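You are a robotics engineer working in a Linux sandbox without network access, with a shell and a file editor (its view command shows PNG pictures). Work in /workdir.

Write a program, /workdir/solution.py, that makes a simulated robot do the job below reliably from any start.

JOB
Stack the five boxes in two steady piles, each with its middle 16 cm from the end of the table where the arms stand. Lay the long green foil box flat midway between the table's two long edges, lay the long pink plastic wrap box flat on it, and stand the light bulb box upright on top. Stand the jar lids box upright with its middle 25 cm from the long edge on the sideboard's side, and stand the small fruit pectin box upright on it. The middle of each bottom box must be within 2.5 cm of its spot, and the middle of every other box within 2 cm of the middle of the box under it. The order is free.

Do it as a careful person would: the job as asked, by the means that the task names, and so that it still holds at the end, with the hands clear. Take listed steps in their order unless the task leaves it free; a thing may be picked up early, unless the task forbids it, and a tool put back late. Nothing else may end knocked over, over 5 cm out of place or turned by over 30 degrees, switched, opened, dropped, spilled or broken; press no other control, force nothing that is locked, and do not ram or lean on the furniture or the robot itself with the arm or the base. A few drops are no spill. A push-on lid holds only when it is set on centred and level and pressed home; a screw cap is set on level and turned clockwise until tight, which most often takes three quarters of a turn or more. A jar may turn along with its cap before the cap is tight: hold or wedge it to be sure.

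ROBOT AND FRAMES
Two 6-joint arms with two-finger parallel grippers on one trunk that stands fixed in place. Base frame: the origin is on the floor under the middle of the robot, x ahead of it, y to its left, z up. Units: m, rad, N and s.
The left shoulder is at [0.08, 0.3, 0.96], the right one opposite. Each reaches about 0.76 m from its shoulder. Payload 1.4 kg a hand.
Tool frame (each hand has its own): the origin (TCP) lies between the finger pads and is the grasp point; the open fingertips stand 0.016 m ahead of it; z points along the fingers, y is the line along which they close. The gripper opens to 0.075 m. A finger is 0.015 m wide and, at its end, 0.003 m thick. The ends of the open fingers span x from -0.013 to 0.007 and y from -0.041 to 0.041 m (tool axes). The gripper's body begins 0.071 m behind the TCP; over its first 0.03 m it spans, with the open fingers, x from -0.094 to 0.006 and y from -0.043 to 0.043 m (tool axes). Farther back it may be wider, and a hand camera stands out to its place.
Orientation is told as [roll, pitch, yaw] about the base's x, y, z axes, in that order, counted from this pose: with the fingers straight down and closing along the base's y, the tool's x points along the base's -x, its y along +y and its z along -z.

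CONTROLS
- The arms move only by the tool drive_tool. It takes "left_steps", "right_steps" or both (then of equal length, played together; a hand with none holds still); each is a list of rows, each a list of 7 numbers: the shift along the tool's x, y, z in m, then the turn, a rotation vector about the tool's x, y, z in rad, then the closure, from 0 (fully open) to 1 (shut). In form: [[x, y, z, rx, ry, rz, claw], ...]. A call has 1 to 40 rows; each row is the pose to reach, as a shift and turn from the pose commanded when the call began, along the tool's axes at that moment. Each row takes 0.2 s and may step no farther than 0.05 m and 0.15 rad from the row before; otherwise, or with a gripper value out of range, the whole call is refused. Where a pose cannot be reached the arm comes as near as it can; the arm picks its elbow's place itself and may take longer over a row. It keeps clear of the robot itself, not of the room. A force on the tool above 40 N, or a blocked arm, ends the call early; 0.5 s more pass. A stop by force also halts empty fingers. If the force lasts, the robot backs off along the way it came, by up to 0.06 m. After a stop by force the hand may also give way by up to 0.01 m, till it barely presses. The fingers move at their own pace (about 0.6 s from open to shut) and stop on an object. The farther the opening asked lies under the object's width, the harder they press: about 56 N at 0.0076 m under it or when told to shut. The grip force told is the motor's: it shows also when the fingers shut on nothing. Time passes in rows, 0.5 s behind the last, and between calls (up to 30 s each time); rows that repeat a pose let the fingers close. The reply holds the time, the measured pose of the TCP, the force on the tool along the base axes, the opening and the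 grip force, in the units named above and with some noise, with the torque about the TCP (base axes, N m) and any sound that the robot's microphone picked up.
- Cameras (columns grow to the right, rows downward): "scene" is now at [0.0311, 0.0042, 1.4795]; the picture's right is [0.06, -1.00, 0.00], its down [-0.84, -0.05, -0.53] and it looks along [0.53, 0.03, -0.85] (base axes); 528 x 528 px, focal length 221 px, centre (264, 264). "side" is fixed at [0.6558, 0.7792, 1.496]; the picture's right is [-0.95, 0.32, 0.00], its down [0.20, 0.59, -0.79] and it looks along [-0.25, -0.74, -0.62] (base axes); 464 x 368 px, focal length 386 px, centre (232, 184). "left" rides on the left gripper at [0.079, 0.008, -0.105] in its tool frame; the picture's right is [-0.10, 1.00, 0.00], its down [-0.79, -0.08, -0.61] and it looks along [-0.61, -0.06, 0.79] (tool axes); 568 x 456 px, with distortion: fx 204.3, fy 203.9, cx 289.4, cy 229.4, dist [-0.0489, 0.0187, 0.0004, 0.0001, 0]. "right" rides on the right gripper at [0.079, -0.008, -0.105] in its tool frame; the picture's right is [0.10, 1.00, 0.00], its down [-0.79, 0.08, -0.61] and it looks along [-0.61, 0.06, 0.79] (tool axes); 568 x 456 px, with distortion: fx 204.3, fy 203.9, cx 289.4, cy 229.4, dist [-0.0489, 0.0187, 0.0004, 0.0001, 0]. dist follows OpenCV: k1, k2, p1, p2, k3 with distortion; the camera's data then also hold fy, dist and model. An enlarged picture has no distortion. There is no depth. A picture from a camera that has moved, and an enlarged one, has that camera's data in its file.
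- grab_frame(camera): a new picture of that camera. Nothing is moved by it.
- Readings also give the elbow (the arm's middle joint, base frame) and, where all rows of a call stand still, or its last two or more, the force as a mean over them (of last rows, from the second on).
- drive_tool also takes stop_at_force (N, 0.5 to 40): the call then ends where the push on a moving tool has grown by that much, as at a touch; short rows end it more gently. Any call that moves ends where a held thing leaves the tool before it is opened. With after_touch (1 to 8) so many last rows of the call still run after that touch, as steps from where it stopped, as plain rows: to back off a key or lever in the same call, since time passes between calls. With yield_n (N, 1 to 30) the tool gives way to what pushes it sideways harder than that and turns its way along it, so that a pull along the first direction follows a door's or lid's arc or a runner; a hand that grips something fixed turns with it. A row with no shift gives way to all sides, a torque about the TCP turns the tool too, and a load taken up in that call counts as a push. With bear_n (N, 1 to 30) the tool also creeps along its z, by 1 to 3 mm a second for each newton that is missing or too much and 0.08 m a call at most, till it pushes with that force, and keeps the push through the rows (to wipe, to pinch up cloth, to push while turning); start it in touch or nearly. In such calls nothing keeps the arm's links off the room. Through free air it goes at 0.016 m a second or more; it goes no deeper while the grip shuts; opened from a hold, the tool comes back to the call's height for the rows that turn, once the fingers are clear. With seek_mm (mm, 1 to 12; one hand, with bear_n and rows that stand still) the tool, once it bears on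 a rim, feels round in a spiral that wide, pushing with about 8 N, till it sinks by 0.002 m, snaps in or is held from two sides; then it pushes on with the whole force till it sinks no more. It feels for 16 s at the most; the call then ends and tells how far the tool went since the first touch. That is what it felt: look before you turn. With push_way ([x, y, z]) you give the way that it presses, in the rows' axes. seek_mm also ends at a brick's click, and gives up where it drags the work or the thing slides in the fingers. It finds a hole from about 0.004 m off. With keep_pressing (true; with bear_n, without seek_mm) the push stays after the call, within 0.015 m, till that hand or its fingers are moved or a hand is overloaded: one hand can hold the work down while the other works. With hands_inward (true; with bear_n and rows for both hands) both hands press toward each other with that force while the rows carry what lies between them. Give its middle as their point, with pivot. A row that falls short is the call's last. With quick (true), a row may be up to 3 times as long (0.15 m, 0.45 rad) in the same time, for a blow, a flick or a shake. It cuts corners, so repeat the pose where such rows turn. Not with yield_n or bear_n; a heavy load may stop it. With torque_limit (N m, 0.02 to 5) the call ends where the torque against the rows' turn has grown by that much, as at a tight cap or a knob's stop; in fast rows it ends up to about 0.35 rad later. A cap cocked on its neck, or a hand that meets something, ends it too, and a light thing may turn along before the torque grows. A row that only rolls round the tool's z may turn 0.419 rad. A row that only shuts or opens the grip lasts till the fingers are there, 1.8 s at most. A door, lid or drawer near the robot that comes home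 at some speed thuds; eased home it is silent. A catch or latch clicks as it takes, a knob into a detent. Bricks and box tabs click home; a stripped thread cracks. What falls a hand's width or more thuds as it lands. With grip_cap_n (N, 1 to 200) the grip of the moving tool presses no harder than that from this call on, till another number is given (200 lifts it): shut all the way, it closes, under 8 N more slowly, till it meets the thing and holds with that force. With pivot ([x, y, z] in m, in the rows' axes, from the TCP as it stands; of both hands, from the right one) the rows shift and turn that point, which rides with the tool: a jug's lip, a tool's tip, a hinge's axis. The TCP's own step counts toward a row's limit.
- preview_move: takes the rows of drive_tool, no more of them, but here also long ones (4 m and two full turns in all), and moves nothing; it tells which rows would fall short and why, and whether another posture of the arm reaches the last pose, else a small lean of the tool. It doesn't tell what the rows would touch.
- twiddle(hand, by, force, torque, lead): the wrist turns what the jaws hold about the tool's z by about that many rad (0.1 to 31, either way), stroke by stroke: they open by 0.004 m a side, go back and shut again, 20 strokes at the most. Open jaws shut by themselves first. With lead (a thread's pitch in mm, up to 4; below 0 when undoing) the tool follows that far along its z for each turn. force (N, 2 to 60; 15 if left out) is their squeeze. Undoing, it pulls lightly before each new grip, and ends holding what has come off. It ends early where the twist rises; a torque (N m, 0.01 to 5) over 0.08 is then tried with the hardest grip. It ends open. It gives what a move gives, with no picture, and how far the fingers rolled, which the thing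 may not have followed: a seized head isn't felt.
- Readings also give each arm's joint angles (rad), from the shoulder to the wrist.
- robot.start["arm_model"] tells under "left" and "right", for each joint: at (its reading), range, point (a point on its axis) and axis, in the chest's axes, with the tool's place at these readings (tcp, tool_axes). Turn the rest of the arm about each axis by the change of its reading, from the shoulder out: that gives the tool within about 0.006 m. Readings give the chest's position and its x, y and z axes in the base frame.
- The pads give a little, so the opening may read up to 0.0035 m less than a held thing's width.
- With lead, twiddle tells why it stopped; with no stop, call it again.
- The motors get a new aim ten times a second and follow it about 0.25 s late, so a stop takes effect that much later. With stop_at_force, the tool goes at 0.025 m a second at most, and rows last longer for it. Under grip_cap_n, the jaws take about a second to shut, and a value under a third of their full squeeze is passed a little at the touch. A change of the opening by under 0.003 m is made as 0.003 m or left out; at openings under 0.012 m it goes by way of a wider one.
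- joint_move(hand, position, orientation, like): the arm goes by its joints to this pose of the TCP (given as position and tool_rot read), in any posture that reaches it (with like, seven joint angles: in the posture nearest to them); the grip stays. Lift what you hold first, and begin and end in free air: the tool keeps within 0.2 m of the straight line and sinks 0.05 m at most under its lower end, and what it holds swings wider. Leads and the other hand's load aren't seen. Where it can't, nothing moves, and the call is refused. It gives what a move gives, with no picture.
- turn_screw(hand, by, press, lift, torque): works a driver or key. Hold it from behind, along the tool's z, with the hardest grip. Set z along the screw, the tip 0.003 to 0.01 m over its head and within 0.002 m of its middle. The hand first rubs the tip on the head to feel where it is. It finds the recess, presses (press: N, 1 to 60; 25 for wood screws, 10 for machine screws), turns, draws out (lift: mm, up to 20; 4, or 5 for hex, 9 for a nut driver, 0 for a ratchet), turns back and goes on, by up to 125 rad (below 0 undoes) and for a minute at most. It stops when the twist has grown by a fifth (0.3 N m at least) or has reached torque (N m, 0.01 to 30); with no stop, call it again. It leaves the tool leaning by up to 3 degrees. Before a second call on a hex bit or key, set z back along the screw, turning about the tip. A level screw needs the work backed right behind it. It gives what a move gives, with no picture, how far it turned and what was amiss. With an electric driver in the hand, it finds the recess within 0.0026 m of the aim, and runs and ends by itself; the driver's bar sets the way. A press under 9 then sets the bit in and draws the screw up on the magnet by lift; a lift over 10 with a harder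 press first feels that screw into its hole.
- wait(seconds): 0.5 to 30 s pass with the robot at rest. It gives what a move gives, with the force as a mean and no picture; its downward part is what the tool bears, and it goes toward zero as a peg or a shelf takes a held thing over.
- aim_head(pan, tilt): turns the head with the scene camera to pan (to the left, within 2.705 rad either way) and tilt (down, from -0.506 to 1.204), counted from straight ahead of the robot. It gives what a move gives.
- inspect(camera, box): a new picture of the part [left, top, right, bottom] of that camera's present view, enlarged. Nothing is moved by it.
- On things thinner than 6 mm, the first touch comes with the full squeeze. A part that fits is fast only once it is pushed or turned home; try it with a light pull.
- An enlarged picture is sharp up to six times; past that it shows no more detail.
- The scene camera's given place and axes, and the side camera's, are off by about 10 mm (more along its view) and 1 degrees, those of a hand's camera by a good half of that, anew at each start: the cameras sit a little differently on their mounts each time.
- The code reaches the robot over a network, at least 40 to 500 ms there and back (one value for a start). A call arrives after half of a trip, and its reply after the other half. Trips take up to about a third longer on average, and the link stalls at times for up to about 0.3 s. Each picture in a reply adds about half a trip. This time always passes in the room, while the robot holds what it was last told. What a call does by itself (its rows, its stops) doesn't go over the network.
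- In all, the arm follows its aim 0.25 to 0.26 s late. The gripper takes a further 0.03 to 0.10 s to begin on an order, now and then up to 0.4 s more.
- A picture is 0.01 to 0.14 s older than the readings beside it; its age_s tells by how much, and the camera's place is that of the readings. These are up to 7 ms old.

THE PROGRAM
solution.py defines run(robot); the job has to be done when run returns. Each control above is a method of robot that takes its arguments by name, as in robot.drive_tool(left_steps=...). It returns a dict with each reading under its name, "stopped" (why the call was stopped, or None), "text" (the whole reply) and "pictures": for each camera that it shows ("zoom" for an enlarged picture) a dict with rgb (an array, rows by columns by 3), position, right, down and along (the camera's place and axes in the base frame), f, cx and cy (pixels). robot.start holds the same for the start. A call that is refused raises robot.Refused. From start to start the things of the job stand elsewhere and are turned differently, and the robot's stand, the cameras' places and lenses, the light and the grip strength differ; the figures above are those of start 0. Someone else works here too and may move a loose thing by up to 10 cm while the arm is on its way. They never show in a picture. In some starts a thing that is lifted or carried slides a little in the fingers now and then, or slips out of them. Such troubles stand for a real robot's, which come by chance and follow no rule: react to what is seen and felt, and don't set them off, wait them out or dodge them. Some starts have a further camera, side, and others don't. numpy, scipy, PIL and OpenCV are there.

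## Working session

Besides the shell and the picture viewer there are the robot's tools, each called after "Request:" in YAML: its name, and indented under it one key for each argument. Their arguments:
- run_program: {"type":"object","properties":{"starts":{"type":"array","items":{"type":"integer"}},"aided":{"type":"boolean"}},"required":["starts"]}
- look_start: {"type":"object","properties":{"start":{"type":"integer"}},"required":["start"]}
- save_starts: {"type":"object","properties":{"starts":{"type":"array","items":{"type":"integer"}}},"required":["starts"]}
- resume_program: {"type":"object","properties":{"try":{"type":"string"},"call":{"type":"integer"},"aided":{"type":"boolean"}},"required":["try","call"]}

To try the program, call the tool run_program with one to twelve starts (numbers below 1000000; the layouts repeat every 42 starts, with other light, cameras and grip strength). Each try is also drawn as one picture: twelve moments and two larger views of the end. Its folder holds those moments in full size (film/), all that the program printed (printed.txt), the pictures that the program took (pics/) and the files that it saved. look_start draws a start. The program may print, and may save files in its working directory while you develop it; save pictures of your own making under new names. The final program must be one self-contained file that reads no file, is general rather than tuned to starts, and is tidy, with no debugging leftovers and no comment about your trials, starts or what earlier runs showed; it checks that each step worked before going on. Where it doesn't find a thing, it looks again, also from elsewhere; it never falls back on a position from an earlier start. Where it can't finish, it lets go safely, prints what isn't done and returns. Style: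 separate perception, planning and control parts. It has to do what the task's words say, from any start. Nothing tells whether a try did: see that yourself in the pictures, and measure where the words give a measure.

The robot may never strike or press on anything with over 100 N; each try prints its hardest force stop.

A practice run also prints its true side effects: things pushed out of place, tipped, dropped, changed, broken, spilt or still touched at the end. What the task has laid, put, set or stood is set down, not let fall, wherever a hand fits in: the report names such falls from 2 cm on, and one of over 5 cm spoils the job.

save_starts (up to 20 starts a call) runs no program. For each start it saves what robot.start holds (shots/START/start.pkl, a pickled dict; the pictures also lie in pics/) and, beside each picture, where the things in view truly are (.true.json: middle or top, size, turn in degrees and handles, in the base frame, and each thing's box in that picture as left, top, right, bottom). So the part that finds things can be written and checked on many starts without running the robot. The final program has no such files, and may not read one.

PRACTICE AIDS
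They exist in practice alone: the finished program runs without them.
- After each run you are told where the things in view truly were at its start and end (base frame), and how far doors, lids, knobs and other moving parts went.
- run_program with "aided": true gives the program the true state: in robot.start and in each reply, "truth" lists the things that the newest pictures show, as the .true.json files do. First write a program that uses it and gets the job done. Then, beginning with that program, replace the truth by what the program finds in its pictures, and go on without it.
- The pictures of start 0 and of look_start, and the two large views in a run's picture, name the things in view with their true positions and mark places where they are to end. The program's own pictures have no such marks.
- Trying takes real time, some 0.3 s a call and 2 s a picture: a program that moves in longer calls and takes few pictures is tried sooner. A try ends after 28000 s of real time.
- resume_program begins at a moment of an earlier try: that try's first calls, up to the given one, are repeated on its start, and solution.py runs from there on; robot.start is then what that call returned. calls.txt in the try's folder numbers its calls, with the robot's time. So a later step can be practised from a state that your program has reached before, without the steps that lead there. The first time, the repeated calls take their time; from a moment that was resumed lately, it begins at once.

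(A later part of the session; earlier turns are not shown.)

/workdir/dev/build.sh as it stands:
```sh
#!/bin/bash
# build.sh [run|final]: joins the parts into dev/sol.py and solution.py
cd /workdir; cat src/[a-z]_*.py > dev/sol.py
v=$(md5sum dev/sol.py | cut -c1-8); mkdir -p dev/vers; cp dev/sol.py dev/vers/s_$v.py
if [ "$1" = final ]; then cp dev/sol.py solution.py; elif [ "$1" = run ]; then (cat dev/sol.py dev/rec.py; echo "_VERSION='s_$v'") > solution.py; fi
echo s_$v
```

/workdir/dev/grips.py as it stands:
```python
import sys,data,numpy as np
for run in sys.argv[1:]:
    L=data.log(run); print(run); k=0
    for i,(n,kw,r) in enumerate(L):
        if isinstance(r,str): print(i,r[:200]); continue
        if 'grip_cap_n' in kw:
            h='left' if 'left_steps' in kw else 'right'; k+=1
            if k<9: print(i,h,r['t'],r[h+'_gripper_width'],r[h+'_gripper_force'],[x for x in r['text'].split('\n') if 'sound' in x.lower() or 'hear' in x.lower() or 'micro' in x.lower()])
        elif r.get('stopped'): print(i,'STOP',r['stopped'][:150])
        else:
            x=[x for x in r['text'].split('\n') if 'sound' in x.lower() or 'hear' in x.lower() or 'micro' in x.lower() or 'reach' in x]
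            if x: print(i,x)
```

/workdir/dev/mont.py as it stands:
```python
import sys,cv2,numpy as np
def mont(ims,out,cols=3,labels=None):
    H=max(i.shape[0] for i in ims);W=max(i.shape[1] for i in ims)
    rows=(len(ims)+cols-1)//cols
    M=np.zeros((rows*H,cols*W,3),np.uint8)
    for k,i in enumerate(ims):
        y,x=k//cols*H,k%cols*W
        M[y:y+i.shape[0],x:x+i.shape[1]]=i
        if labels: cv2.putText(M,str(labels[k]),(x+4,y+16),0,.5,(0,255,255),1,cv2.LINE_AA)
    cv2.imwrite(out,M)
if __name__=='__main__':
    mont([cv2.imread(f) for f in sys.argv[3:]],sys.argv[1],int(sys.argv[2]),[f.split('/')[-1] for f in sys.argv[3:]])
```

```bash
cd /workdir; cat src/b_outline.py; cat dev/rec.py; cat dev/ed.py
```

```text
# ======================================================================================
# Perception
# ======================================================================================

GREEN, PINK, CREAM, WOOD, GREY = range(5)
PAINT = {'foil': GREEN, 'wrap': PINK, 'bulbs': CREAM, 'lids': CREAM, 'pectin': CREAM, 'table': WOOD}
BAND = 0.19     # share of a cream box's height that its dark band takes, at the top
SHADE = 75      # brightness under which an edge may well not show


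def paints(rgb):
    """How well each pixel fits each paint, from 0 to 1."""
    def above(value, width):
        return np.clip(0.5 + value / (2 * width), 0, 1)

    c = np.log(cv2.GaussianBlur(rgb, (0, 0), 0.7) + 6)
    red, blue, light = c[..., 0] - c[..., 1], c[..., 2] - c[..., 1], c[..., 1]
    shade = above(4.5 - light, 0.25)
    green = (above(0.055 + 0.13 * shade * above(-0.6 - blue, 0.1) - red, 0.04)
             * above(-0.2 - blue, 0.1) * above(light - 3.4, 0.2))
    pink = above(red - 0.12, 0.06) * above(blue - 0.02 + 0.2 * above(red - 0.5, 0.15), 0.04)
    cream = (above(0.29 + 0.1 * (1 - shade) - red, 0.05) * above(red + 0.07, 0.04) * above(blue + 0.47, 0.06)
             * above(light - 4.55, 0.15) * (1 - pink))
    wood = above(red - 0.15, 0.05) * above(red + blue + 0.08, 0.05) * above(4.9 - light, 0.2) * (1 - pink)
    grey = above(4.55 - light, 0.2) * above(0.3 - red, 0.1)
    return np.dstack([green, pink * above(light - 3.3, 0.2), cream, wood, grey])


def sample(image, pixels):
    """Interpolated values of an image of up to four channels."""
    flat = pixels.reshape(len(pixels), -1, 2).astype(np.float32)
    values = cv2.remap(image, flat[..., 0], flat[..., 1], cv2.INTER_LINEAR)
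    return values.reshape(pixels.shape[:-1] + image.shape[2:])


def camera_pose(picture):
    return pose(orthonormal(np.array([picture[k] for k in ('right', 'down', 'along')]).T), picture['position'])


class View:
    """A picture without distortion, its paints, and a mask of the pixels that count."""

    def __init__(self, picture):
        self.f = picture['f']
        self.centre = np.array([picture['cx'], picture['cy']]) - 0.5
        rgb = np.asarray(picture['rgb'], np.float32)
        self.valid = np.ones(rgb.shape[:2], np.float32)
        if 'dist' in picture:
            lens, pinhole = (np.array([[self.f, 0, self.centre[0]], [0, fy, self.centre[1]], [0, 0, 1]])
                             for fy in (picture['fy'], self.f))
            rgb, self.valid = (cv2.undistort(image, lens, np.array(picture['dist'], float), None, pinhole)
                               for image in (rgb, self.valid))
        self.rgb = cv2.GaussianBlur(rgb, (0, 0), 0.6)
        self.paints, self.pairs = paints(rgb), {}

    def pixels(self, points):
        return points[..., :2] / np.maximum(points[..., 2:], 1e-3) * self.f + self.centre

    def lookup(self, image, pixels):
        height, width = self.valid.shape
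        return image[np.clip(pixels[..., 1] + 0.5, 0, height - 1).astype(int),
                     np.clip(pixels[..., 0] + 0.5, 0, width - 1).astype(int)]

    def cover(self, centres, radii):
        """Take the convex hull of some balls out of the pixels that count."""
        ring = turn(2, np.arange(8) * np.pi / 4)[:, :, 0]
        points = (centres[:, None] + radii[:, None, None] * ring).reshape(-1, 3)
        points = points[points[:, 2] > 0.01]
        if len(points):
            hull = cv2.convexHull(np.clip(self.pixels(points), -5000, 5000).astype(np.int32))
            cv2.fillConvexPoly(self.valid, hull, 0)

    def own_and_foreign(self, paint):
        """A paint, and the paints that rule it out."""
        if paint not in self.pairs:
            foreign = self.paints[..., [other for other in (GREEN, PINK, WOOD) if other != paint]]
            self.pairs[paint] = np.dstack([self.paints[..., paint], foreign.max(axis=2)])
        return self.pairs[paint]

    def blurred(self, paint, sigma):
        def blur(image):
            return cv2.GaussianBlur(image, (0, 0), sigma, borderType=cv2.BORDER_CONSTANT)
        return blur(self.paints[..., paint] * self.valid) / (blur(self.valid) + 1e-3)

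    def slopes(self, paint, sigma):
        down, right = np.gradient(self.blurred(paint, sigma))
        slopes = np.dstack([right, down]) * (2.5 * sigma * self.valid[..., None])
        slopes[[0, -1]] = slopes[:, [0, -1]] = 0
        return slopes


class Outline:
    """Short pieces of the borders of a thing's painted faces, in the thing's frame."""

    def __init__(self, borders, paint, spacing):
        """A border: its ends, its face's normal and width, the way out of that face,
        and whether the next face has the same paint."""
        pieces = []
        for start, end, face, width, out, joined in borders:
            count = int(np.ceil(norm(end - start) / spacing))
            along = (end - start) / count
            pieces += [(start + along * (i + 0.5), along, face, width, out, joined) for i in range(count)]
        self.point, self.along, self.face, self.width, self.out, self.joined = map(np.array, zip(*pieces))
        self.paint = paint

    @classmethod
    def of_box(cls, name):
        half = HALF[name] - (0.002 * (1 - UP) if name == 'table' else 0.0003)      # edges are rounded
        basis, banded, borders = np.eye(3), PAINT[name] == CREAM, []
        for a, side_a, b, side_b in zip(*grid(range(3), (-1, 1), range(3), (-1, 1))):
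            if a == b:
                continue
            low, high = -half, half - (2 * half[2] * BAND * UP if banded and a != 2 else 0)
            start, end = low.copy(), high.copy()
            start[a] = end[a] = side_a * half[a]
            start[b] = end[b] = high[b] if side_b > 0 else low[b]
            at_top = (a, side_a) == (2, 1) or (b, side_b) == (2, 1)
            borders.append((start, end, side_a * basis[a], high[b] - low[b], side_b * basis[b],
                            not (banded and at_top)))
        return cls(borders, PAINT[name], 0.02 if name == 'table' else 0.006)

    @classmethod
    def of_fingers(cls):
        borders = []
        for side in (1, -1):
            corners = (FINGER_RIM + [0, FULL_OPENING / 2, 0]) * [1, side, 1]
            towards_camera = unit(np.array([0.08, 0, -0.105]) - corners.mean(axis=0))
            for start, end in zip(corners, corners[1:]):
                out = side * unit(np.cross(end - start, towards_camera))
                borders.append((start, end, towards_camera, 0.02, out, False))
        return cls(borders, GREY, 0.002)


# An open finger's rim as its camera sees it, with y counted from its pad.
FINGER_RIM = np.array([(0.007, 0.0138, -0.03), (0.007, 0.0066, -0.0129), (0.007, 0.0018, 0.0142),
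                       (0.0046, 0.0, 0.0166), (-0.008, 0.0, 0.0156), (-0.0363, 0.0, -0.025)])
OUTLINES = {name: Outline.of_box(name) for name in SIZES} | {'fingers': Outline.of_fingers()}


def hidden(points, T, half):
    """Which points, given in the camera's frame, lie behind a box."""
    origin, rays = place(inv(T)), points @ axes(T)
    rays = np.where(np.abs(rays) < 1e-9, 1e-9, rays)
    a, b = (-half - origin) / rays, (half - origin) / rays
    near, far = np.minimum(a, b).max(axis=-1), np.maximum(a, b).min(axis=-1)
    return (near < far) & (near < 0.995) & (far > 0)


class Trace:
    """The pieces of an outline that a view should show; all poses are in the camera's frame."""

    def __init__(self, view, name, poses):
        outline, T = OUTLINES[name], poses[name]
        X, R = apply(T, outline.point), axes(T)
        pixels = view.pixels(X)
        along = view.pixels(X + outline.along @ R.T / 2) - view.pixels(X - outline.along @ R.T / 2)
        normal = unit(along[:, ::-1] * [1, -1])
        outward = np.sum(normal * (pixels - view.pixels(X - outline.out @ R.T * 0.002)), axis=1) / 0.002
        keep = ((np.sum(X * (outline.face @ R.T), axis=1) < 0) & (X[:, 2] > 0.02)
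                & (np.abs(outward) * outline.width > 2))
        for other, U in poses.items():
            if other not in (name, 'table'):
                keep &= ~hidden(X, U, HALF[other])
        self.paint, self.pose = outline.paint, T
        self.point, self.pixels = outline.point[keep], pixels[keep]
        self.normal, self.length = (normal * np.sign(outward)[:, None])[keep], norm(along)[keep]
        self.crease = (outline.joined & (np.sum(X * (outline.out @ R.T), axis=1) < 0))[keep]
        self.lengthwise = np.abs(unit(outline.along[keep])[:, 0]) > 0.5

    def jacobian(self, view):
        """How far each piece moves along its normal, in pixels, for a twist of the thing."""
        X = apply(self.pose, self.point)
        depthwise = -np.sum(self.normal * X[:, :2], axis=1, keepdims=True) / X[:, 2:]
        shift = (np.hstack([self.normal, depthwise]) * view.f / X[:, 2:]) @ axes(self.pose)
        return np.hstack([shift, np.cross(self.point, shift)])

    def edges(self, view, reach):
        """For each piece: the offset of the best edge near it, its strength, and how well it is in view."""
        if not len(self.point):
            return np.zeros(0), np.zeros(0), np.zeros(0)
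        steps = np.arange(-reach - 4.0, reach + 5.0)
        tangent = self.normal[:, ::-1] * [-1, 1]
        at = (self.pixels[:, None, None] + self.normal[:, None, None] * steps[:, None, None]
              + tangent[:, None, None] * np.array([[-1.5], [0], [1.5]]))
        colour = sample(view.rgb, at).mean(axis=2)
        paint, foreign = sample(view.own_and_foreign(self.paint), at).mean(axis=2).transpose(2, 0, 1)
        valid = sample(view.valid, at).min(axis=2) > 0.9
        valid = valid[:, 2:-6] & valid[:, 6:-2]
        change = norm(colour[:, 2:] - colour[:, :-2])
        before, here, after = change[:, 2:-4], change[:, 3:-3], change[:, 4:-2]
        likely = paint if self.paint == WOOD else np.maximum(paint, 0.4 * (1 - foreign))      # in shade or glare
        inside = np.maximum(likely[:, 2:-6], likely[:, 1:-7])
        outside = np.minimum(paint[:, 6:-2], paint[:, 7:-1])
        fit = inside * np.where(self.crease[:, None], 0.5 * outside, 1 - 0.7 * outside)
        strength = (here / (here + 25) * fit * valid * (here >= before) * (here > after)
                    * np.exp(-0.5 * (steps[4:-4] / reach) ** 2))
        best = np.arange(len(strength)), strength.argmax(axis=1)
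        fine = (before - after)[best] / np.minimum((before - 2 * here + after)[best], -1e-6) / 2
        strength = np.where(strength[best] > 0.1, strength[best], 0)
        in_shade = (strength == 0) & (colour[:, reach + 2:reach + 7].max(axis=(1, 2)) < SHADE)
        return steps[4:-4][best[1]] + fine * (strength > 0), strength, valid[:, reach] * np.where(in_shade, 0.25, 1)


@dataclass
class Sighting:
    """What one picture says about one thing."""
    fitted: np.ndarray      # its likeliest pose in the camera's frame
    pose: np.ndarray        # the same by this picture alone
    cov: np.ndarray
    seen: float             # pixels of outline that should show
    share: float            # of those, the share that does

    @property
    def good(self):
        return self.seen > 40 and self.share > 0.55

    @property
    def missed(self):
        return self.seen > 100 and self.share < 0.4


def search(view, poses, spread, rng):
    """Twists that bring the outlines near their paints' borders, from coarse to fine."""
    mean, cov, weight = np.zeros(len(spread)), spread, np.linalg.inv(spread)
    for _ in range(9):
        moved = dict(zip(poses, np.array(list(poses.values())) @ screw(mean.reshape(-1, 6))))
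        traces = [Trace(view, name, moved) for name in poses]
        draws = rng.multivariate_normal(mean, cov, 500, method='eigh')
        draws[0] = mean
        twists = draws.reshape(len(draws), -1, 6)
        strays = np.concatenate([((twists[:40, k] - twists[0, k]) @ trace.jacobian(view).T).std(axis=0)
                                 [view.lookup(view.valid, trace.pixels) > 0] for k, trace in enumerate(traces)])
        if not len(strays) or np.percentile(strays, 70) < 1.5:
            break
        sigma = np.clip(0.6 * np.percentile(strays, 70), 2, 12)
        slopes = {paint: view.slopes(paint, sigma) for paint in {trace.paint for trace in traces}}
        score = -np.sum(draws @ weight * draws, axis=1) / 2
        for k, (T, trace) in enumerate(zip(poses.values(), traces)):
            rim = ~trace.crease
            found = view.lookup(slopes[trace.paint], view.pixels(apply(T @ screw(twists[:, k]), trace.point[rim])))
            score -= np.einsum('mni,ni,n->m', found, trace.normal[rim], np.sqrt(np.minimum(trace.length[rim], 9)) / 2)
        best = draws[np.argsort(-score)[:25]]
        mean, cov = best.mean(axis=0), 0.2 * cov + 1.1 * np.cov(best.T)
    return mean


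def track(view, poses, spread, rng, others=None):
    """Fit outlines to a view. spread is the joint covariance of the poses' twists."""
    z, weight = search(view, poses, spread, rng), np.linalg.inv(spread)
    for reach in (6, 4, 3, 2, 2):
        moved = dict(zip(poses, np.array(list(poses.values())) @ screw(z.reshape(-1, 6))))
        traces = [Trace(view, name, (others or {}) | moved) for name in poses]
        found = [(trace.jacobian(view), *trace.edges(view, reach)) for trace in traces]
        step = np.zeros_like(z)
        for _ in range(4):
            normals, pulls = [], []
            for trace, (J, offset, strength, _), twist in zip(traces, found, step.reshape(-1, 6)):
                trust = strength * np.minimum(trace.length / 6, 1) / (1 + ((offset - J @ twist) / (0.35 * reach)) ** 2)
                normals.append(J.T @ (J * trust[:, None]))
                pulls.append(J.T @ (offset * trust))
            step = np.linalg.solve(block_diag(*normals) + weight, np.concatenate(pulls) - weight @ z)
        z = z + step
    sightings = {}
    for name, trace, (J, offset, strength, in_view), twist, H, pull in zip(
            poses, traces, found, step.reshape(-1, 6), normals, pulls):
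        length = np.minimum(trace.length, 12) * in_view * ~trace.crease
        hit = (strength > 0) & (np.abs(offset - J @ twist) < 1.5)
        share = min((length[part] @ hit[part] + 8) / (length[part].sum() + 8)
                    for part in (trace.lengthwise, ~trace.lengthwise))
        cov = np.linalg.inv(H + np.diag([1e3] * 3 + [10] * 3))
        depth = np.append(0.003 * place(trace.pose) @ axes(trace.pose), np.zeros(3))
        sightings[name] = Sighting(
            trace.pose @ screw(twist), trace.pose @ screw(twist + cov @ (pull - H @ twist)),
            4 * cov + np.outer(depth, depth) + np.diag([0.0004] * 3 + [0.003] * 3) ** 2, length.sum(), share)
    return sightings


def contrast(view, name, poses, depth=0.007):
    """For many guessed poses of a thing: how much more of its paint lies inside its outline than outside."""
    outline = OUTLINES[name]
    point, face, out, joined = (a[::3] for a in (outline.point, outline.face, outline.out, outline.joined))
    paint = view.blurred(outline.paint, max(1.0, 0.6 * depth * view.f / np.median(place(poses)[:, 2])))
    scores = []
    for part in np.array_split(poses, len(poses) // 2000 + 1):
        eye = place(inv(part))
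        shown = eye @ face.T > np.sum(point * face, axis=1)
        crease = joined & (eye @ out.T > np.sum(point * out, axis=1))
        inner, outer = (view.pixels(apply(part, point + way * depth * out)) for way in (-1, 1))
        shown = shown * view.lookup(view.valid, outer)
        inside, outside = view.lookup(paint, inner), view.lookup(paint, outer)
        score = np.where(crease, 0.3 * inside, inside - outside)
        scores.append(np.sum(score * shown, axis=1) / (shown.sum(axis=1) + 0.15 * len(point)))
    return np.concatenate(scores)

# ---- development recorder ----
import pickle as _pickle, time as _time
_SHORT={'box of aluminum foil':'foil','box of fruit pectin':'pectin','box of jar lids':'lids','box of light bulbs':'bulbs','box of plastic wrap':'wrap'}
class _Recorder:
    def __init__(s,robot):
        s._r=robot; s.start=robot.start; s.Refused=robot.Refused; s._f=open('log.pkl','wb'); s._n=0; s._p=0; s._t=0; s._save('start',{},robot.start)
    def _save(s,name,kw,r):
        if isinstance(r,dict):
            s._t=r.get('t',s._t); s._p+=len(r.get('pictures',{}))
            r=dict(r); r['pictures']={c:{k:v for k,v in p.items() if k!='rgb'} for c,p in r.get('pictures',{}).items()}
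        _pickle.dump((name,kw,r),s._f); s._f.flush()
    def __getattr__(s,name):
        def call(**kw):
            try: r=getattr(s._r,name)(**kw)
            except s.Refused as e:
                s._save(name,kw,'REFUSED '+str(e)); raise
            s._n+=1; s._save(name,kw,r); return r
        return call
_run=run
def run(robot):
    t=_time.time(); c=_time.process_time(); rec=_Recorder(robot)
    with open('sol_used.txt','w') as f: f.write(_VERSION)
    try: _run(rec)
    finally: print(f'[dev] real {_time.time()-t:.0f}s cpu {_time.process_time()-c:.0f}s sim {rec._t:.0f}s calls {rec._n} pics {rec._p}')
def sub(f,old,new,count=1):
    p='/workdir/src/'+f; s=open(p).read()
    assert old in s,('NOT FOUND',f,old[:60]); open(p,'w').write(s.replace(old,new,count))
def between(f,a,b,new):
    p='/workdir/src/'+f; s=open(p).read(); i=s.index(a); j=s.index(b,i) if b else len(s); open(p,'w').write(s[:i]+new+s[j:])
```

```bash
cd /workdir; dev/build.sh run
```

```text
s_070a0463
```

Request:
run_program:
  starts: [3,7,9,11,17,22,24,30,41,21,26,34]
  aided: true

```text
start 3: the program ran to its end; ended at 525 s after 271 calls; force stops 0; side effects: light bulbs tipped; picture: runs/012_start3/film.png
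truly, at the start (base frame, m): box of aluminum foil middle [0.615, -0.102, 0.788], turned 88.0 degrees; box of plastic wrap middle [0.516, 0.111, 0.785], turned 90.0 degrees; box of light bulbs middle [0.452, 0.333, 0.817], turned 90.0 degrees; box of jar lids middle [0.526, -0.264, 0.805], turned 90.0 degrees; box of fruit pectin middle [0.393, -0.14, 0.81], turned 180.0 degrees
truly, at the end (base frame, m): box of aluminum foil middle [0.509, 0.1, 0.785], turned 90.0 degrees; box of plastic wrap middle [0.507, 0.099, 0.835], turned 90.0 degrees; box of light bulbs middle [0.468, 0.279, 0.791], turned 17.0 degrees; box of jar lids middle [0.512, -0.128, 0.805], turned 0.0 degrees; box of fruit pectin middle [0.512, -0.129, 0.9], turned -180.0 degrees
Planning anew: the wrap box has been moved.
Planning anew: the left arm met something on its way.
Planning anew: the left arm met something on its way.
Not in place: bulbs.
[dev] real 708s cpu 101s sim 519s calls 271 pics 123

start 7: the program ran to its end; ended at 440 s after 253 calls; force stops 0; side effects: none; picture: runs/012_start7/film.png
truly, at the start (base frame, m): box of aluminum foil middle [0.639, 0.007, 0.787], turned 94.0 degrees; dining table top [1.25, 0.15, 0.76], turned 90.0 degrees; box of plastic wrap middle [0.569, 0.127, 0.785], turned 90.0 degrees; box of light bulbs middle [0.499, 0.409, 0.817], turned 90.0 degrees; box of jar lids middle [0.517, -0.248, 0.805], turned 90.0 degrees; box of fruit pectin middle [0.446, -0.078, 0.81], turned 180.0 degrees
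truly, at the end (base frame, m): box of aluminum foil middle [0.562, 0.15, 0.785], turned 90.0 degrees; box of plastic wrap middle [0.562, 0.15, 0.835], turned 90.0 degrees; box of light bulbs middle [0.564, 0.149, 0.917], turned 0.0 degrees; box of jar lids middle [0.56, -0.079, 0.805], turned 0.0 degrees; box of fruit pectin middle [0.56, -0.078, 0.9], turned -179.0 degrees
Both piles stand.
[dev] real 597s cpu 69s sim 439s calls 253 pics 114

start 9: the program ran to its end; ended at 664 s after 383 calls; force stops 0; side effects: none; picture: runs/012_start9/film.png
truly, at the start (base frame, m): box of aluminum foil middle [0.528, 0.037, 0.785], turned 90.0 degrees; box of plastic wrap middle [0.634, 0.152, 0.785], turned 90.0 degrees; box of light bulbs middle [0.613, 0.536, 0.817], turned 90.0 degrees; box of jar lids middle [0.607, -0.254, 0.805], turned 90.0 degrees; box of fruit pectin middle [0.473, -0.191, 0.81], turned 180.0 degrees
truly, at the end (base frame, m): box of aluminum foil middle [0.559, 0.15, 0.785], turned 90.0 degrees; box of plastic wrap middle [0.557, 0.149, 0.835], turned 90.0 degrees; box of light bulbs middle [0.555, 0.148, 0.917], turned 0.0 degrees; box of jar lids middle [0.564, -0.078, 0.805], turned 0.0 degrees; box of fruit pectin middle [0.562, -0.078, 0.9], turned -180.0 degrees
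Planning anew: the foil box has slid too far in the fingers.
Planning anew: the lids box slipped out of the fingers.
Planning anew: the right hand has no way to where it should go.
Both piles stand.
[dev] real 856s cpu 106s sim 664s calls 383 pics 166

start 11: the program ran to its end; ended at 492 s after 277 calls; force stops 0; side effects: none; picture: runs/012_start11/film.png
truly, at the start (base frame, m): box of aluminum foil middle [0.626, 0.086, 0.785], turned 90.0 degrees; box of plastic wrap middle [0.648, 0.247, 0.785], turned 90.0 degrees; box of light bulbs middle [0.41, 0.481, 0.817], turned 90.0 degrees; box of jar lids middle [0.463, -0.267, 0.805], turned 90.0 degrees; box of fruit pectin middle [0.459, -0.152, 0.81], turned 180.0 degrees
truly, at the end (base frame, m): box of aluminum foil middle [0.519, 0.149, 0.785], turned 89.0 degrees; box of plastic wrap middle [0.519, 0.149, 0.835], turned 89.0 degrees; box of light bulbs middle [0.52, 0.149, 0.917], turned 0.0 degrees; box of jar lids middle [0.509, -0.079, 0.805], turned 0.0 degrees; box of fruit pectin middle [0.509, -0.078, 0.9], turned -179.0 degrees
Planning anew: the right hand has no way to where it should go.
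Planning anew: the right hand has no way to where it should go.
Both piles stand.
[dev] real 651s cpu 88s sim 491s calls 277 pics 126

start 17: the program ran to its end; ended at 607 s after 332 calls; force stops 0; side effects: none; picture: runs/012_start17/film.png
truly, at the start (base frame, m): box of aluminum foil middle [0.524, -0.078, 0.787], turned 90.0 degrees; dining table top [1.25, 0.1, 0.76], turned 90.0 degrees; box of plastic wrap middle [0.591, 0.094, 0.785], turned 90.0 degrees; box of light bulbs middle [0.557, 0.365, 0.817], turned 90.0 degrees; box of jar lids middle [0.53, -0.32, 0.805], turned 90.0 degrees; box of fruit pectin middle [0.446, -0.231, 0.81], turned 180.0 degrees
truly, at the end (base frame, m): box of aluminum foil middle [0.508, 0.16, 0.785], turned 90.0 degrees; dining table top [1.25, 0.1, 0.76], turned 90.0 degrees; box of plastic wrap middle [0.541, 0.021, 0.785], turned 90.0 degrees; box of light bulbs middle [0.557, 0.365, 0.817], turned 90.0 degrees; box of jar lids middle [0.56, -0.129, 0.805], turned 180.0 degrees; box of fruit pectin middle [0.56, -0.129, 0.9], turned 180.0 degrees
Planning anew: the wrap box has been moved.
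Planning anew: the left hand has no way to where it should go.
Planning anew: the left hand has no way to where it should go.
Planning anew: the foil box has slid too far in the fingers.
Planning anew: the foil box has slid too far in the fingers.
Planning anew: the foil box is not where it was.
Not in place: foil, wrap, bulbs.
[dev] real 825s cpu 94s sim 607s calls 332 pics 133

start 22: the program ran to its end; ended at 491 s after 207 calls; force stops 0; side effects: none; picture: runs/012_start22/film.png
truly, at the start (base frame, m): box of aluminum foil middle [0.552, 0.019, 0.787], turned 92.0 degrees; dining table top [1.25, 0.15, 0.76], turned 90.0 degrees; box of plastic wrap middle [0.633, 0.164, 0.785], turned 90.0 degrees; box of light bulbs middle [0.604, 0.501, 0.817], turned 90.0 degrees; box of jar lids middle [0.463, -0.269, 0.805], turned 90.0 degrees; box of fruit pectin middle [0.494, -0.182, 0.81], turned 180.0 degrees
truly, at the end (base frame, m): box of aluminum foil middle [0.552, 0.019, 0.787], turned 92.0 degrees; box of plastic wrap middle [0.633, 0.164, 0.785], turned 90.0 degrees; box of light bulbs middle [0.604, 0.501, 0.817], turned 90.0 degrees; box of jar lids middle [0.461, -0.28, 0.805], turned 91.0 degrees; box of fruit pectin middle [0.495, -0.174, 0.81], turned 177.0 degrees
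Planning anew: the pectin box is not where it was.
Planning anew: the pectin box is not where it was.
Planning anew: the pectin box is not where it was.
Planning anew: the pectin box is not where it was.
Planning anew: the pectin box is not where it was.
Planning anew: the fingers did not close on the lids box.
Planning anew: the fingers did not close on the lids box.
Planning anew: the fingers did not close on the lids box.
Planning anew: the fingers did not close on the lids box.
Planning anew: the fingers did not close on the lids box.
Not in place: foil, wrap, lids, pectin, bulbs.
[dev] real 518s cpu 70s sim 489s calls 207 pics 103

start 24: the program ran to its end; ended at 609 s after 303 calls; force stops 0; side effects: none; picture: runs/012_start24/film.png
truly, at the start (base frame, m): box of aluminum foil middle [0.633, -0.084, 0.788], turned 88.0 degrees; dining table top [1.25, 0.1, 0.76], turned 90.0 degrees; box of plastic wrap middle [0.517, 0.151, 0.785], turned 90.0 degrees; box of light bulbs middle [0.62, 0.419, 0.817], turned 90.0 degrees; box of jar lids middle [0.593, -0.274, 0.805], turned 90.0 degrees; box of fruit pectin middle [0.455, -0.213, 0.81], turned 180.0 degrees
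truly, at the end (base frame, m): box of aluminum foil middle [0.561, 0.103, 0.785], turned 90.0 degrees; box of plastic wrap middle [0.564, 0.102, 0.835], turned 90.0 degrees; box of light bulbs middle [0.563, 0.101, 0.917], turned 0.0 degrees; box of jar lids middle [0.558, -0.129, 0.805], turned -1.0 degrees; box of fruit pectin middle [0.557, -0.129, 0.9], turned 179.0 degrees
Planning anew: the left hand has no way to where it should go.
Both piles stand.
[dev] real 763s cpu 102s sim 608s calls 303 pics 136

start 30: the program ran to its end; ended at 593 s after 342 calls; force stops 0; side effects: none; picture: runs/012_start30/film.png
truly, at the start (base frame, m): box of aluminum foil middle [0.514, 0.004, 0.786], turned 91.0 degrees; box of plastic wrap middle [0.652, 0.178, 0.785], turned 90.0 degrees; box of light bulbs middle [0.603, 0.494, 0.817], turned 90.0 degrees; box of jar lids middle [0.606, -0.275, 0.805], turned 90.0 degrees; box of fruit pectin middle [0.463, -0.087, 0.81], turned 180.0 degrees
truly, at the end (base frame, m): box of aluminum foil middle [0.559, 0.15, 0.785], turned 90.0 degrees; box of plastic wrap middle [0.56, 0.149, 0.835], turned 90.0 degrees; box of light bulbs middle [0.558, 0.148, 0.917], turned 0.0 degrees; box of jar lids middle [0.56, -0.078, 0.805], turned -1.0 degrees; box of fruit pectin middle [0.568, -0.076, 0.9], turned 180.0 degrees
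Planning anew: the pectin box has been moved.
Both piles stand.
[dev] real 775s cpu 98s sim 593s calls 342 pics 151

start 41: the program ran to its end; ended at 595 s after 341 calls; force stops 0; side effects: none; picture: runs/012_start41/film.png
truly, at the start (base frame, m): box of aluminum foil middle [0.519, -0.025, 0.785], turned 90.0 degrees; box of plastic wrap middle [0.612, 0.099, 0.785], turned 90.0 degrees; box of light bulbs middle [0.583, 0.455, 0.817], turned 90.0 degrees; box of jar lids middle [0.541, -0.193, 0.805], turned 90.0 degrees; box of fruit pectin middle [0.43, -0.29, 0.81], turned 180.0 degrees
truly, at the end (base frame, m): box of aluminum foil middle [0.546, 0.101, 0.785], turned 90.0 degrees; box of plastic wrap middle [0.547, 0.1, 0.835], turned 90.0 degrees; box of light bulbs middle [0.545, 0.099, 0.917], turned -1.0 degrees; box of jar lids middle [0.562, -0.129, 0.805], turned 0.0 degrees; box of fruit pectin middle [0.56, -0.127, 0.9], turned 180.0 degrees
Planning anew: the wrap box has been moved.
Planning anew: the bulbs box has slid too far in the fingers.
Both piles stand.
[dev] real 796s cpu 93s sim 594s calls 341 pics 150

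start 21: the program ran to its end; ended at 522 s after 282 calls; force stops 0; side effects: none; picture: runs/012_start21/film.png
truly, at the start (base frame, m): box of aluminum foil middle [0.642, -0.116, 0.788], turned 91.0 degrees; dining table top [1.25, 0.1, 0.76], turned 90.0 degrees; box of plastic wrap middle [0.582, 0.16, 0.785], turned 90.0 degrees; box of light bulbs middle [0.617, 0.365, 0.817], turned 90.0 degrees; box of jar lids middle [0.58, -0.311, 0.805], turned 90.0 degrees; box of fruit pectin middle [0.493, -0.242, 0.81], turned 180.0 degrees
truly, at the end (base frame, m): box of aluminum foil middle [0.56, 0.101, 0.785], turned 90.0 degrees; dining table top [1.25, 0.1, 0.76], turned 90.0 degrees; box of plastic wrap middle [0.56, 0.101, 0.835], turned 90.0 degrees; box of light bulbs middle [0.562, 0.099, 0.917], turned -180.0 degrees; box of jar lids middle [0.559, -0.129, 0.805], turned -180.0 degrees; box of fruit pectin middle [0.561, -0.129, 0.9], turned -179.0 degrees
Both piles stand.
[dev] real 718s cpu 93s sim 521s calls 282 pics 130

start 26: the program ran to its end; ended at 519 s after 293 calls; force stops 0; side effects: none; picture: runs/012_start26/film.png
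truly, at the start (base frame, m): box of aluminum foil middle [0.652, -0.098, 0.788], turned 94.0 degrees; box of plastic wrap middle [0.581, 0.049, 0.785], turned 90.0 degrees; box of light bulbs middle [0.609, 0.371, 0.817], turned 90.0 degrees; box of jar lids middle [0.524, -0.308, 0.805], turned 90.0 degrees; box of fruit pectin middle [0.442, -0.245, 0.81], turned 180.0 degrees
truly, at the end (base frame, m): box of aluminum foil middle [0.561, 0.05, 0.785], turned 90.0 degrees; box of plastic wrap middle [0.562, 0.05, 0.835], turned 91.0 degrees; box of light bulbs middle [0.563, 0.047, 0.917], turned -179.0 degrees; box of jar lids middle [0.558, -0.179, 0.805], turned 180.0 degrees; box of fruit pectin middle [0.556, -0.181, 0.9], turned 180.0 degrees
Both piles stand.
[dev] real 712s cpu 90s sim 517s calls 293 pics 134

start 34: the program ran to its end; ended at 473 s after 288 calls; force stops 0; side effects: none; picture: runs/012_start34/film.png
truly, at the start (base frame, m): box of aluminum foil middle [0.642, -0.018, 0.785], turned 95.0 degrees; box of plastic wrap middle [0.515, 0.114, 0.785], turned 90.0 degrees; box of light bulbs middle [0.584, 0.394, 0.817], turned 90.0 degrees; box of jar lids middle [0.562, -0.282, 0.805], turned 90.0 degrees; box of fruit pectin middle [0.444, -0.097, 0.81], turned 180.0 degrees
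truly, at the end (base frame, m): box of aluminum foil middle [0.561, 0.101, 0.785], turned 90.0 degrees; box of plastic wrap middle [0.561, 0.1, 0.835], turned 90.0 degrees; box of light bulbs middle [0.56, 0.1, 0.917], turned -180.0 degrees; box of jar lids middle [0.559, -0.129, 0.805], turned -179.0 degrees; box of fruit pectin middle [0.565, -0.128, 0.9], turned -178.0 degrees
Both piles stand.
[dev] real 656s cpu 75s sim 472s calls 288 pics 129
```

```bash
cd /workdir; export OMP_NUM_THREADS=1 OPENBLAS_NUM_THREADS=1; cat dev/replay.py; (python3 dev/replay.py 012_start22 > v/r22.txt 2>&1 &) ; python3 dev/replay.py 012_start3 > v/r3.txt 2>&1; wc v/r3.txt v/r22.txt
```

```text
"""replay.py RUN [from to] [-i call,call]  re-runs the program on a logged try and prints beliefs against truth"""
import sys,importlib,os,numpy as np,cv2,data
from mont import mont
sys.path.insert(0,'/workdir/dev/vers')
np.set_printoptions(precision=0,suppress=True,linewidth=220)
class End(Exception): pass
class Replay:
    class Refused(Exception): pass
    def __init__(s,run,last):
        s.L=data.log(run); s.i=0; s.last=last; s.start=s.fill(s.L[0][2]); s.truth={}; s.div=False
    def fill(s,r):
        r=dict(r); r['pictures']={c:data.load(p) for c,p in r['pictures'].items()}; return r
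    def __getattr__(s,name):
        def call(**kw):
            s.i+=1
            if s.i>=len(s.L) or s.i>s.last: raise End
            n,k,r=s.L[s.i]
            if n!=name: print('DIVERGED',s.i,n,name); raise End
            if isinstance(r,str): raise s.Refused(r)
            if r['pictures']: s.truth={data.short[t['name']]:t for t in r.get('truth',[]) if t['name'] in data.short}
            if r.get('stopped') or r.get('heard'): print(s.i,'STOP',(r['stopped'] or '')[:110],r.get('heard'))
            return s.fill(r)
        return call
def draw(S,v,poses,scale=1):
    im=cv2.resize(np.clip(v.rgb[...,::-1],0,255).astype(np.uint8),None,fx=scale,fy=scale,interpolation=cv2.INTER_CUBIC)
    im[cv2.resize(v.valid,None,fx=scale,fy=scale)<.5,0]=140
    for n in poses:
        t=S.Trace(v,n,poses); d,s,seen=t.edges(v,2)
        for p,a,b,c in zip(t.pixels,d,s,seen):
            if np.abs(p).max()<2000: cv2.circle(im,tuple(int(v) for v in ((p+.5)*scale-.5)*8),11,(0,255,0) if b>0 and abs(a)<1.5 else (0,0,255) if c else (255,255,0),-1,cv2.LINE_AA,3)
    return im
def replay(run,first=0,last=10**6,show=(),module=None,quiet=False,hook=None):
    f=f'/workdir/runs/{run}/sol_used.txt'
    S=importlib.import_module(module or open(f).read().strip()); R=Replay(run,last); ims=[]; labels=[]; saved=[]
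    def patch(cls,name,fn):
        old=getattr(cls,name); saved.append((cls,name,old)); setattr(cls,name,lambda *a,**k: fn(old,*a,**k))
    def observe(old,e,view,*a,**k):
        pre=e.belief.expect(view.camera,e.belief.boxes())[0] if R.i in show and e.belief.boxes() else None
        sg=old(e,view,*a,**k); b=e.belief
        if hook: hook(S,R,e,view,sg)
        if R.i>=first and not quiet:
            o=[]
            for n,x in sg.items():
                if x.seen>40:
                    t=R.truth.get(n); T=b.thing(n); s=f"{n[0]}{'*' if n in b.holder else ''}{x.seen:.0f}/{x.share*100:.0f}"
                    if t and n!='table' and (n in b.holder or not x.good): s+=f"{(S.place(T)-t['centre'])*1000}t{np.degrees(np.arccos(min(1,T[2,2]))):.0f}/{t.get('tilt')}"
                    o.append(s)
            print(R.i,view.camera[0],' '.join(o))
        if R.i in show:
            ims.append(draw(S,view,{n:x.fitted for n,x in sg.items()} or pre or {})); labels.append(R.i)
        return sg
    patch(S.Eyes,'observe',observe)
    def carry(old,j,m):
        if R.i>=first and not quiet:
            T=j.belief.thing(m.name); G=S.inv(S.resting_frame(m.name,T)[0])@m.grasp
            print(f'== {R.i} {m.name} {m.side} tilt {np.degrees(np.arccos(-G[2,2])):.0f} off {G[0,3]*1000:.0f} open {m.opening*1000:.0f} cost {m.cost:.1f} from {S.place(T)*1000} to {S.place(m.target)*1000}')
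        return old(j,m)
    patch(S.Job,'carry_out',carry)
    def feel(old,h,goal,*a,**k):
        r=old(h,goal,*a,**k)
        if R.i>=first and not quiet:
            n=h.belief.held_by(h.side); T=h.pose(); s=f'{R.i} feel miss {(S.place(T)-S.place(goal))*1000} {np.degrees(S.norm(S.rotvec(S.axes(T)@S.axes(goal).T))):.1f}deg F {np.array(R.L[R.i][2][h.side+"_ft_force"])}'
            if n: U=h.belief.thing(n); s+=f' gap {(S.bottom_of(n,U)-h.planner.layout().floor_under(n,U))*1000:.1f}'
            print(s)
        return r
    patch(S.Hand,'feel_towards',feel)
    def find(old,e,view,names,*a,**k):
        r=old(e,view,names,*a,**k)
        if names and R.i>=first and not quiet: print(R.i,'find',view.camera,list(names),a,list(k),'->',{n:S.place(e.belief.thing(n))*1000 for n in r})
        return r
    patch(S.Eyes,'find',find)
    try: S.run(R)
    except End: pass
    for c,n,o in saved: setattr(c,n,o)
    if ims: mont(ims,'/workdir/v/m.png',min(3,len(ims)),labels)
if __name__=='__main__':
    a=sys.argv[1:]; show=(); module=None
    if '-i' in a: k=a.index('-i'); show=[int(x) for x in a[k+1].split(',')]; del a[k:k+2]
    if '-m' in a: k=a.index('-m'); module=a[k+1]; del a[k:k+2]
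    replay(a[0],*map(int,a[1:]),show=show,module=module)
  148  1206  7237 v/r3.txt
  150  1474  9143 v/r22.txt
  298  2680 16380 total
```

View /workdir/runs/012_start3/film.png

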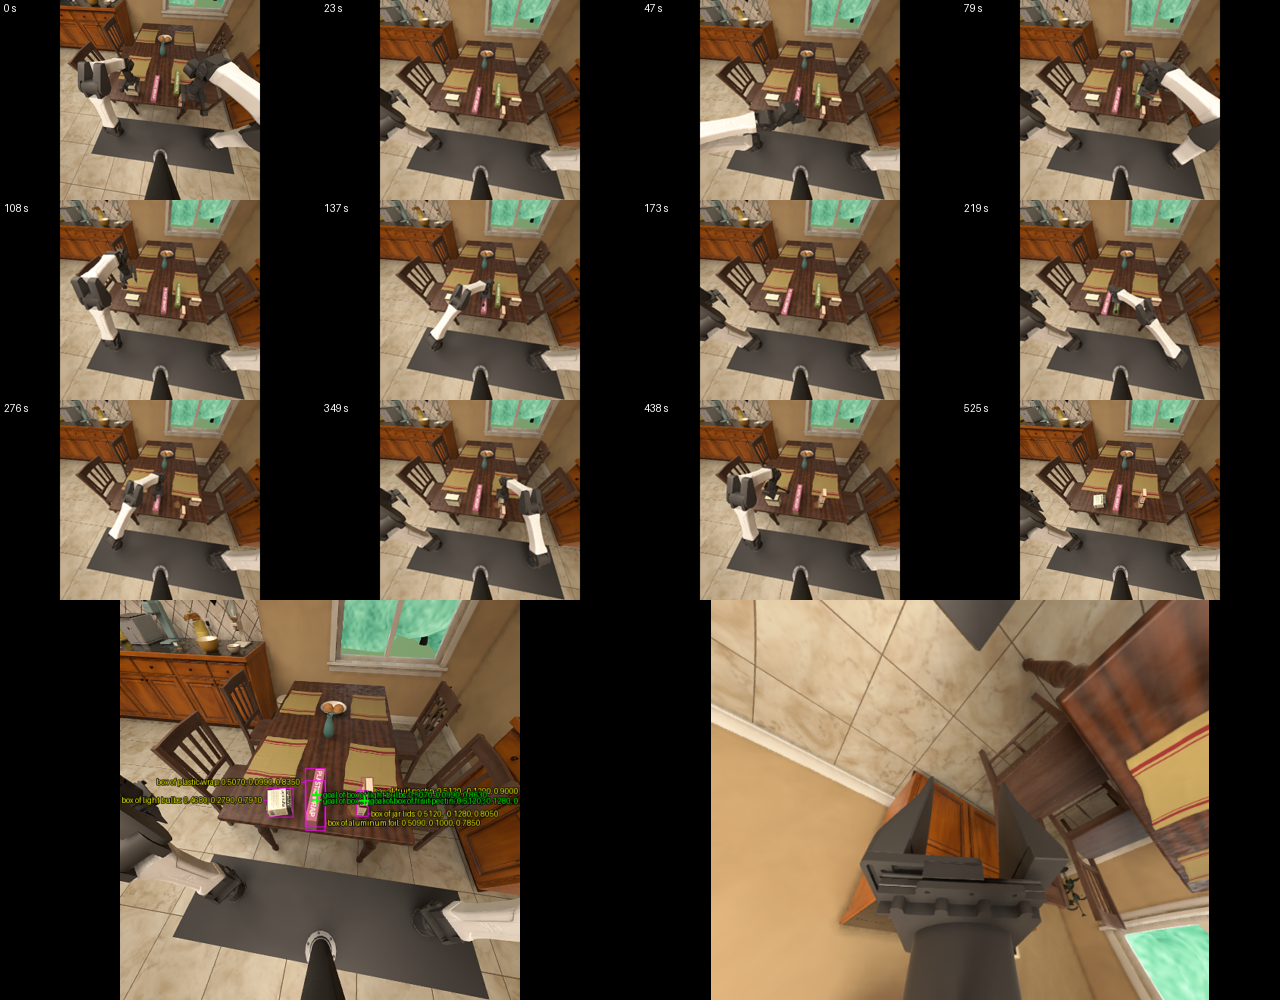

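```bash
cd /workdir; tail -45 v/r3.txt; python3 dev/grips.py 012_start3 | tail -30
```

```text
204 s w45/75 l370/98 p*166/100[-3. -0. -1.]t3/2
207 r f260/91 w495/91 l238/100 p*267/82[-3.  1. -1.]t1/0
207 s f250/29[-5.  1. -2.]t0/0 w304/63 l428/98 p*141/83[-3.  2. -1.]t1/0
211 r f290/91 w455/95 l273/83 p*285/97[-2.  1. -2.]t1/1
213 feel miss [-1. -0.  5.] 0.2deg F [11.  4.  4.] gap 1.2
217 r f284/91 w444/95 l278/94 p*263/83[-2.  2. -2.]t1/0
217 s f228/38[-5.  1. -2.]t1/0 w272/79 l437/98 p*142/86[-1.  4. -3.]t2/0
220 r f284/91 w442/91 l268/80 p429/82
224 s t1196/77 b330/98 f41/74 w168/100 l173/85 p210/87
225 s b412/100 f444/61 w859/73
226 s l692/98 p836/98
== 226 bulbs left tilt 25 off 0 open 75 cost 0.9 from [445. 333. 816.] to [503. 101. 915.]
229 l b539/99
232 l b653/100
232 s b686/99 w141/100
233 feel miss [-0.  0.  0.] 0.2deg F [-0. -1.  2.]
234 l b710/90
239 l b*728/80[-6.  1. -1.]t2/1
239 s w115/100 b*448/100[-6.  0. -2.]t2/1
240 STOP stopped in row 11 (left hand): the held thing left the tool; the commanded pose is now the measured one None
Planning anew: the left arm met something on its way.
242 l b*705/15[  1. -31. 105.]t1/0
242 s f285/97 w565/98 b*369/16[  1. -31. 105.]t1/0
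246 s t1199/75 f41/74 w168/100 l173/83 p210/84
247 s f448/78 w859/75
247 find scene ['bulbs'] (False,) [] -> {'bulbs': array([438., 347., 817.])}
248 s b1305/100
== 248 bulbs left tilt 25 off 0 open 75 cost 0.9 from [438. 348. 817.] to [503. 101. 915.]
251 l b537/99
254 l b651/100
254 s w113/100 b632/100
255 feel miss [-1.  1. -0.] 0.2deg F [-0. -1.  2.]
256 l b716/95
261 l b*731/76[-7. -1. -2.]t1/1
261 s w89/100 b*361/100[-7. -0. -2.]t0/1
262 STOP stopped in row 18 (left hand): the held thing left the tool; the commanded pose is now the measured one None
Planning anew: the left arm met something on its way.
264 l f161/82 w414/98 b*660/11[ -1. -26. 135.]t1/0
264 s f306/78 w587/86 b*205/6[ -1. -26. 135.]t1/0
269 s t1196/76 f41/76 w168/100 l173/85 p210/85
270 s f448/88 w867/96
270 find scene ['bulbs'] (False,) [] -> {}
270 find scene ['bulbs'] (True,) [] -> {'bulbs': array([460., 280., 791.])}
271 s f82/96 w336/100 b1131/99
Not in place: bulbs.
012_start3
4 ['right hand out of reach, approached as far as the arm can: row 2 (row 2: joint 4 at its end (1 is at the shoulder); short by 0.006 m and 0.0 rad)']
60 left 137.3 0.05 11.4 []
61 left 138.6 0.0498 34.1 []
93 right 196.5 0.0497 7.5 []
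94 right 197.8 0.049 30.5 []
125 left 256.7 0.05 6.6 []
126 left 258.0 0.0498 33.7 []
161 right 318.2 0.0347 7.4 []
162 right 319.6 0.0342 20.4 []
240 STOP stopped in row 11 (left hand): the held thing left the tool; the commanded pose is now the measured one
262 STOP stopped in row 18 (left hand): the held thing left the tool; the commanded pose is now the measured one
```

```bash
cd /workdir; head -70 v/r22.txt
```

```text
8 s t697/66
9 s t1167/73
10 s t1173/73
10 find scene ['foil', 'wrap', 'lids', 'pectin', 'bulbs'] (False,) [] -> {'foil': array([536.,  13., 785.]), 'lids': array([ 446., -278.,  805.]), 'wrap': array([618., 158., 785.]), 'bulbs': array([590., 495., 818.])}
10 find scene ['pectin'] (True,) [] -> {'pectin': array([568.,  11., 850.])}
11 s f779/100 w645/72 p361/43[ 72. 193.  40.]t90/0
12 s l944/86
13 s f708/100 w606/80 p419/41[ 71. 194.  40.]t90/0
14 s b1096/98
17 l f245/92 b576/82 l183/77 w233/100 p122/31[ 71. 194.  40.]t90/0
19 l f283/78 b101/87 w293/87 p216/33[ 71. 194.  40.]t90/0
21 l f304/100 b632/70 w248/100 p222/19[ 71. 194.  40.]t90/0
23 l f237/98 l107/61 w267/96 p118/29[ 71. 194.  40.]t90/0
29 r f284/83 b205/94 l468/94 w174/81 p104/17[ 71. 194.  40.]t90/0
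31 r f398/92 l55/100 w356/89 p139/17[ 71. 194.  40.]t90/0
33 r f234/80 l242/72 w236/91 p143/35[ 71. 194.  40.]t90/0
35 r f314/88 b209/87 l277/100 w159/93 p128/21[ 71. 194.  40.]t90/0
38 s t1118/81 f249/100 b303/87 l259/72 w236/57 p116/66
39 s f709/100 w624/76 p419/22[ 71. 194.  40.]t90/0
39 find scene ['pectin'] (False,) [] -> {'pectin': array([527.,  11., 861.])}
40 s f814/100 w626/82 p521/42[ 33. 193.  51.]t0/0
== 40 pectin left tilt 35 off 0 open 58 cost 0.9 from [527.  11. 861.] to [493. 265. 810.]
44 l f293/100 b69/96 l185/32[-20.  -4.   0.]t0/0 w400/89 p240/25[ 33. 193.  51.]t0/0
46 l f293/100 b69/96 l193/31[-20.  -4.   0.]t0/0 w405/86 p240/25[ 33. 193.  51.]t0/0
46 s f186/100
46 find scene ['lids'] (False,) ['near'] -> {'lids': array([ 483., -192.,  805.])}
46 find scene ['pectin'] (False,) ['near'] -> {}
46 find scene ['pectin'] (True,) ['near'] -> {}
Planning anew: the pectin box is not where it was.
50 s t1145/76 f261/100 b303/92 w236/56 p144/56 l228/66
51 s f814/100 w639/80 p521/42[ 33. 193.  51.]t0/0 l63/62
51 find scene ['pectin'] (False,) [] -> {'pectin': array([532.,  11., 862.])}
52 s f806/100 w612/80 l121/48[20. 78.  0.]t2/0 p521/42[ 38. 193.  52.]t0/0
== 52 pectin left tilt 35 off -12 open 58 cost 1.0 from [532.  11. 862.] to [493. 264. 810.]
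56 l f299/100 b78/100 w429/94 l661/49[20. 78.  0.]t2/0 p300/26[ 38. 193.  52.]t0/0
58 l f299/100 b78/100 w435/94 l664/49[20. 78.  0.]t2/0 p300/22[ 38. 193.  52.]t0/0
58 s f173/100 l442/58
58 find scene ['pectin'] (False,) ['near'] -> {}
58 find scene ['pectin'] (True,) ['near'] -> {}
Planning anew: the pectin box is not where it was.
62 s t1141/76 f261/100 b303/91 w236/60 l227/72 p144/60
63 s f814/100 w602/78 l117/61 p521/42[ 37. 193.  52.]t0/0
63 find scene ['pectin'] (False,) [] -> {'pectin': array([531.,  11., 862.])}
64 s f806/100 w612/82 l117/61 p521/42[ 37. 193.  52.]t0/0
== 64 pectin left tilt 35 off -12 open 58 cost 1.0 from [531.  11. 862.] to [493. 264. 810.]
68 l f297/100 b72/96 w434/95 l637/50[19. 78.  0.]t2/0 p299/26[ 37. 193.  52.]t0/0
70 l f297/100 b78/92 w417/89 l630/52[19. 78.  0.]t2/0 p295/26[ 37. 193.  52.]t0/0
70 s f167/100 l442/58
70 find scene ['pectin'] (False,) ['near'] -> {}
70 find scene ['pectin'] (True,) ['near'] -> {}
Planning anew: the pectin box is not where it was.
74 s t1148/79 f261/100 b303/88 w236/60 l227/70 p144/60
75 s f814/100 w618/81 l116/61 p521/42[ 36. 193.  52.]t0/0
75 find scene ['pectin'] (False,) [] -> {'pectin': array([531.,  11., 862.])}
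76 s f806/100 w633/80 l120/47[18. 78.  0.]t3/0 p521/42[ 37. 193.  52.]t0/0
== 76 pectin left tilt 35 off 0 open 58 cost 1.9 from [531.  11. 862.] to [493. 264. 810.]
80 l f299/100 b54/100 w411/94 l713/50[18. 78.  0.]t3/0 p243/29[ 37. 193.  52.]t0/0
82 l f300/100 b54/100 w392/85 l710/49[18. 78.  0.]t3/0 p243/29[ 37. 193.  52.]t0/0
82 s f199/100 l437/59
82 find scene ['pectin'] (False,) ['near'] -> {}
82 find scene ['pectin'] (True,) ['near'] -> {}
Planning anew: the pectin box is not where it was.
86 s t1141/78 f262/99 b304/89 w237/57 l219/64 p144/56
87 s f814/100 w642/78 l51/86 p521/42[ 36. 193.  52.]t0/0
87 find scene ['pectin'] (False,) [] -> {'pectin': array([527.,  11., 862.])}
88 s f814/100 w648/76 l51/86 p522/42[ 33. 193.  52.]t0/0
== 88 pectin left tilt 35 off -12 open 58 cost 1.2 from [527.  11. 862.] to [493. 264. 810.]
92 l f306/100 b83/97 w426/92 l619/55[18. 77.  0.]t3/0 p229/30[ 33. 193.  52.]t0/0
94 l f307/100 b83/97 w447/92 l637/51[18. 77.  0.]t3/0 p229/26[ 33. 193.  52.]t0/0
94 s f194/100 l444/58
```

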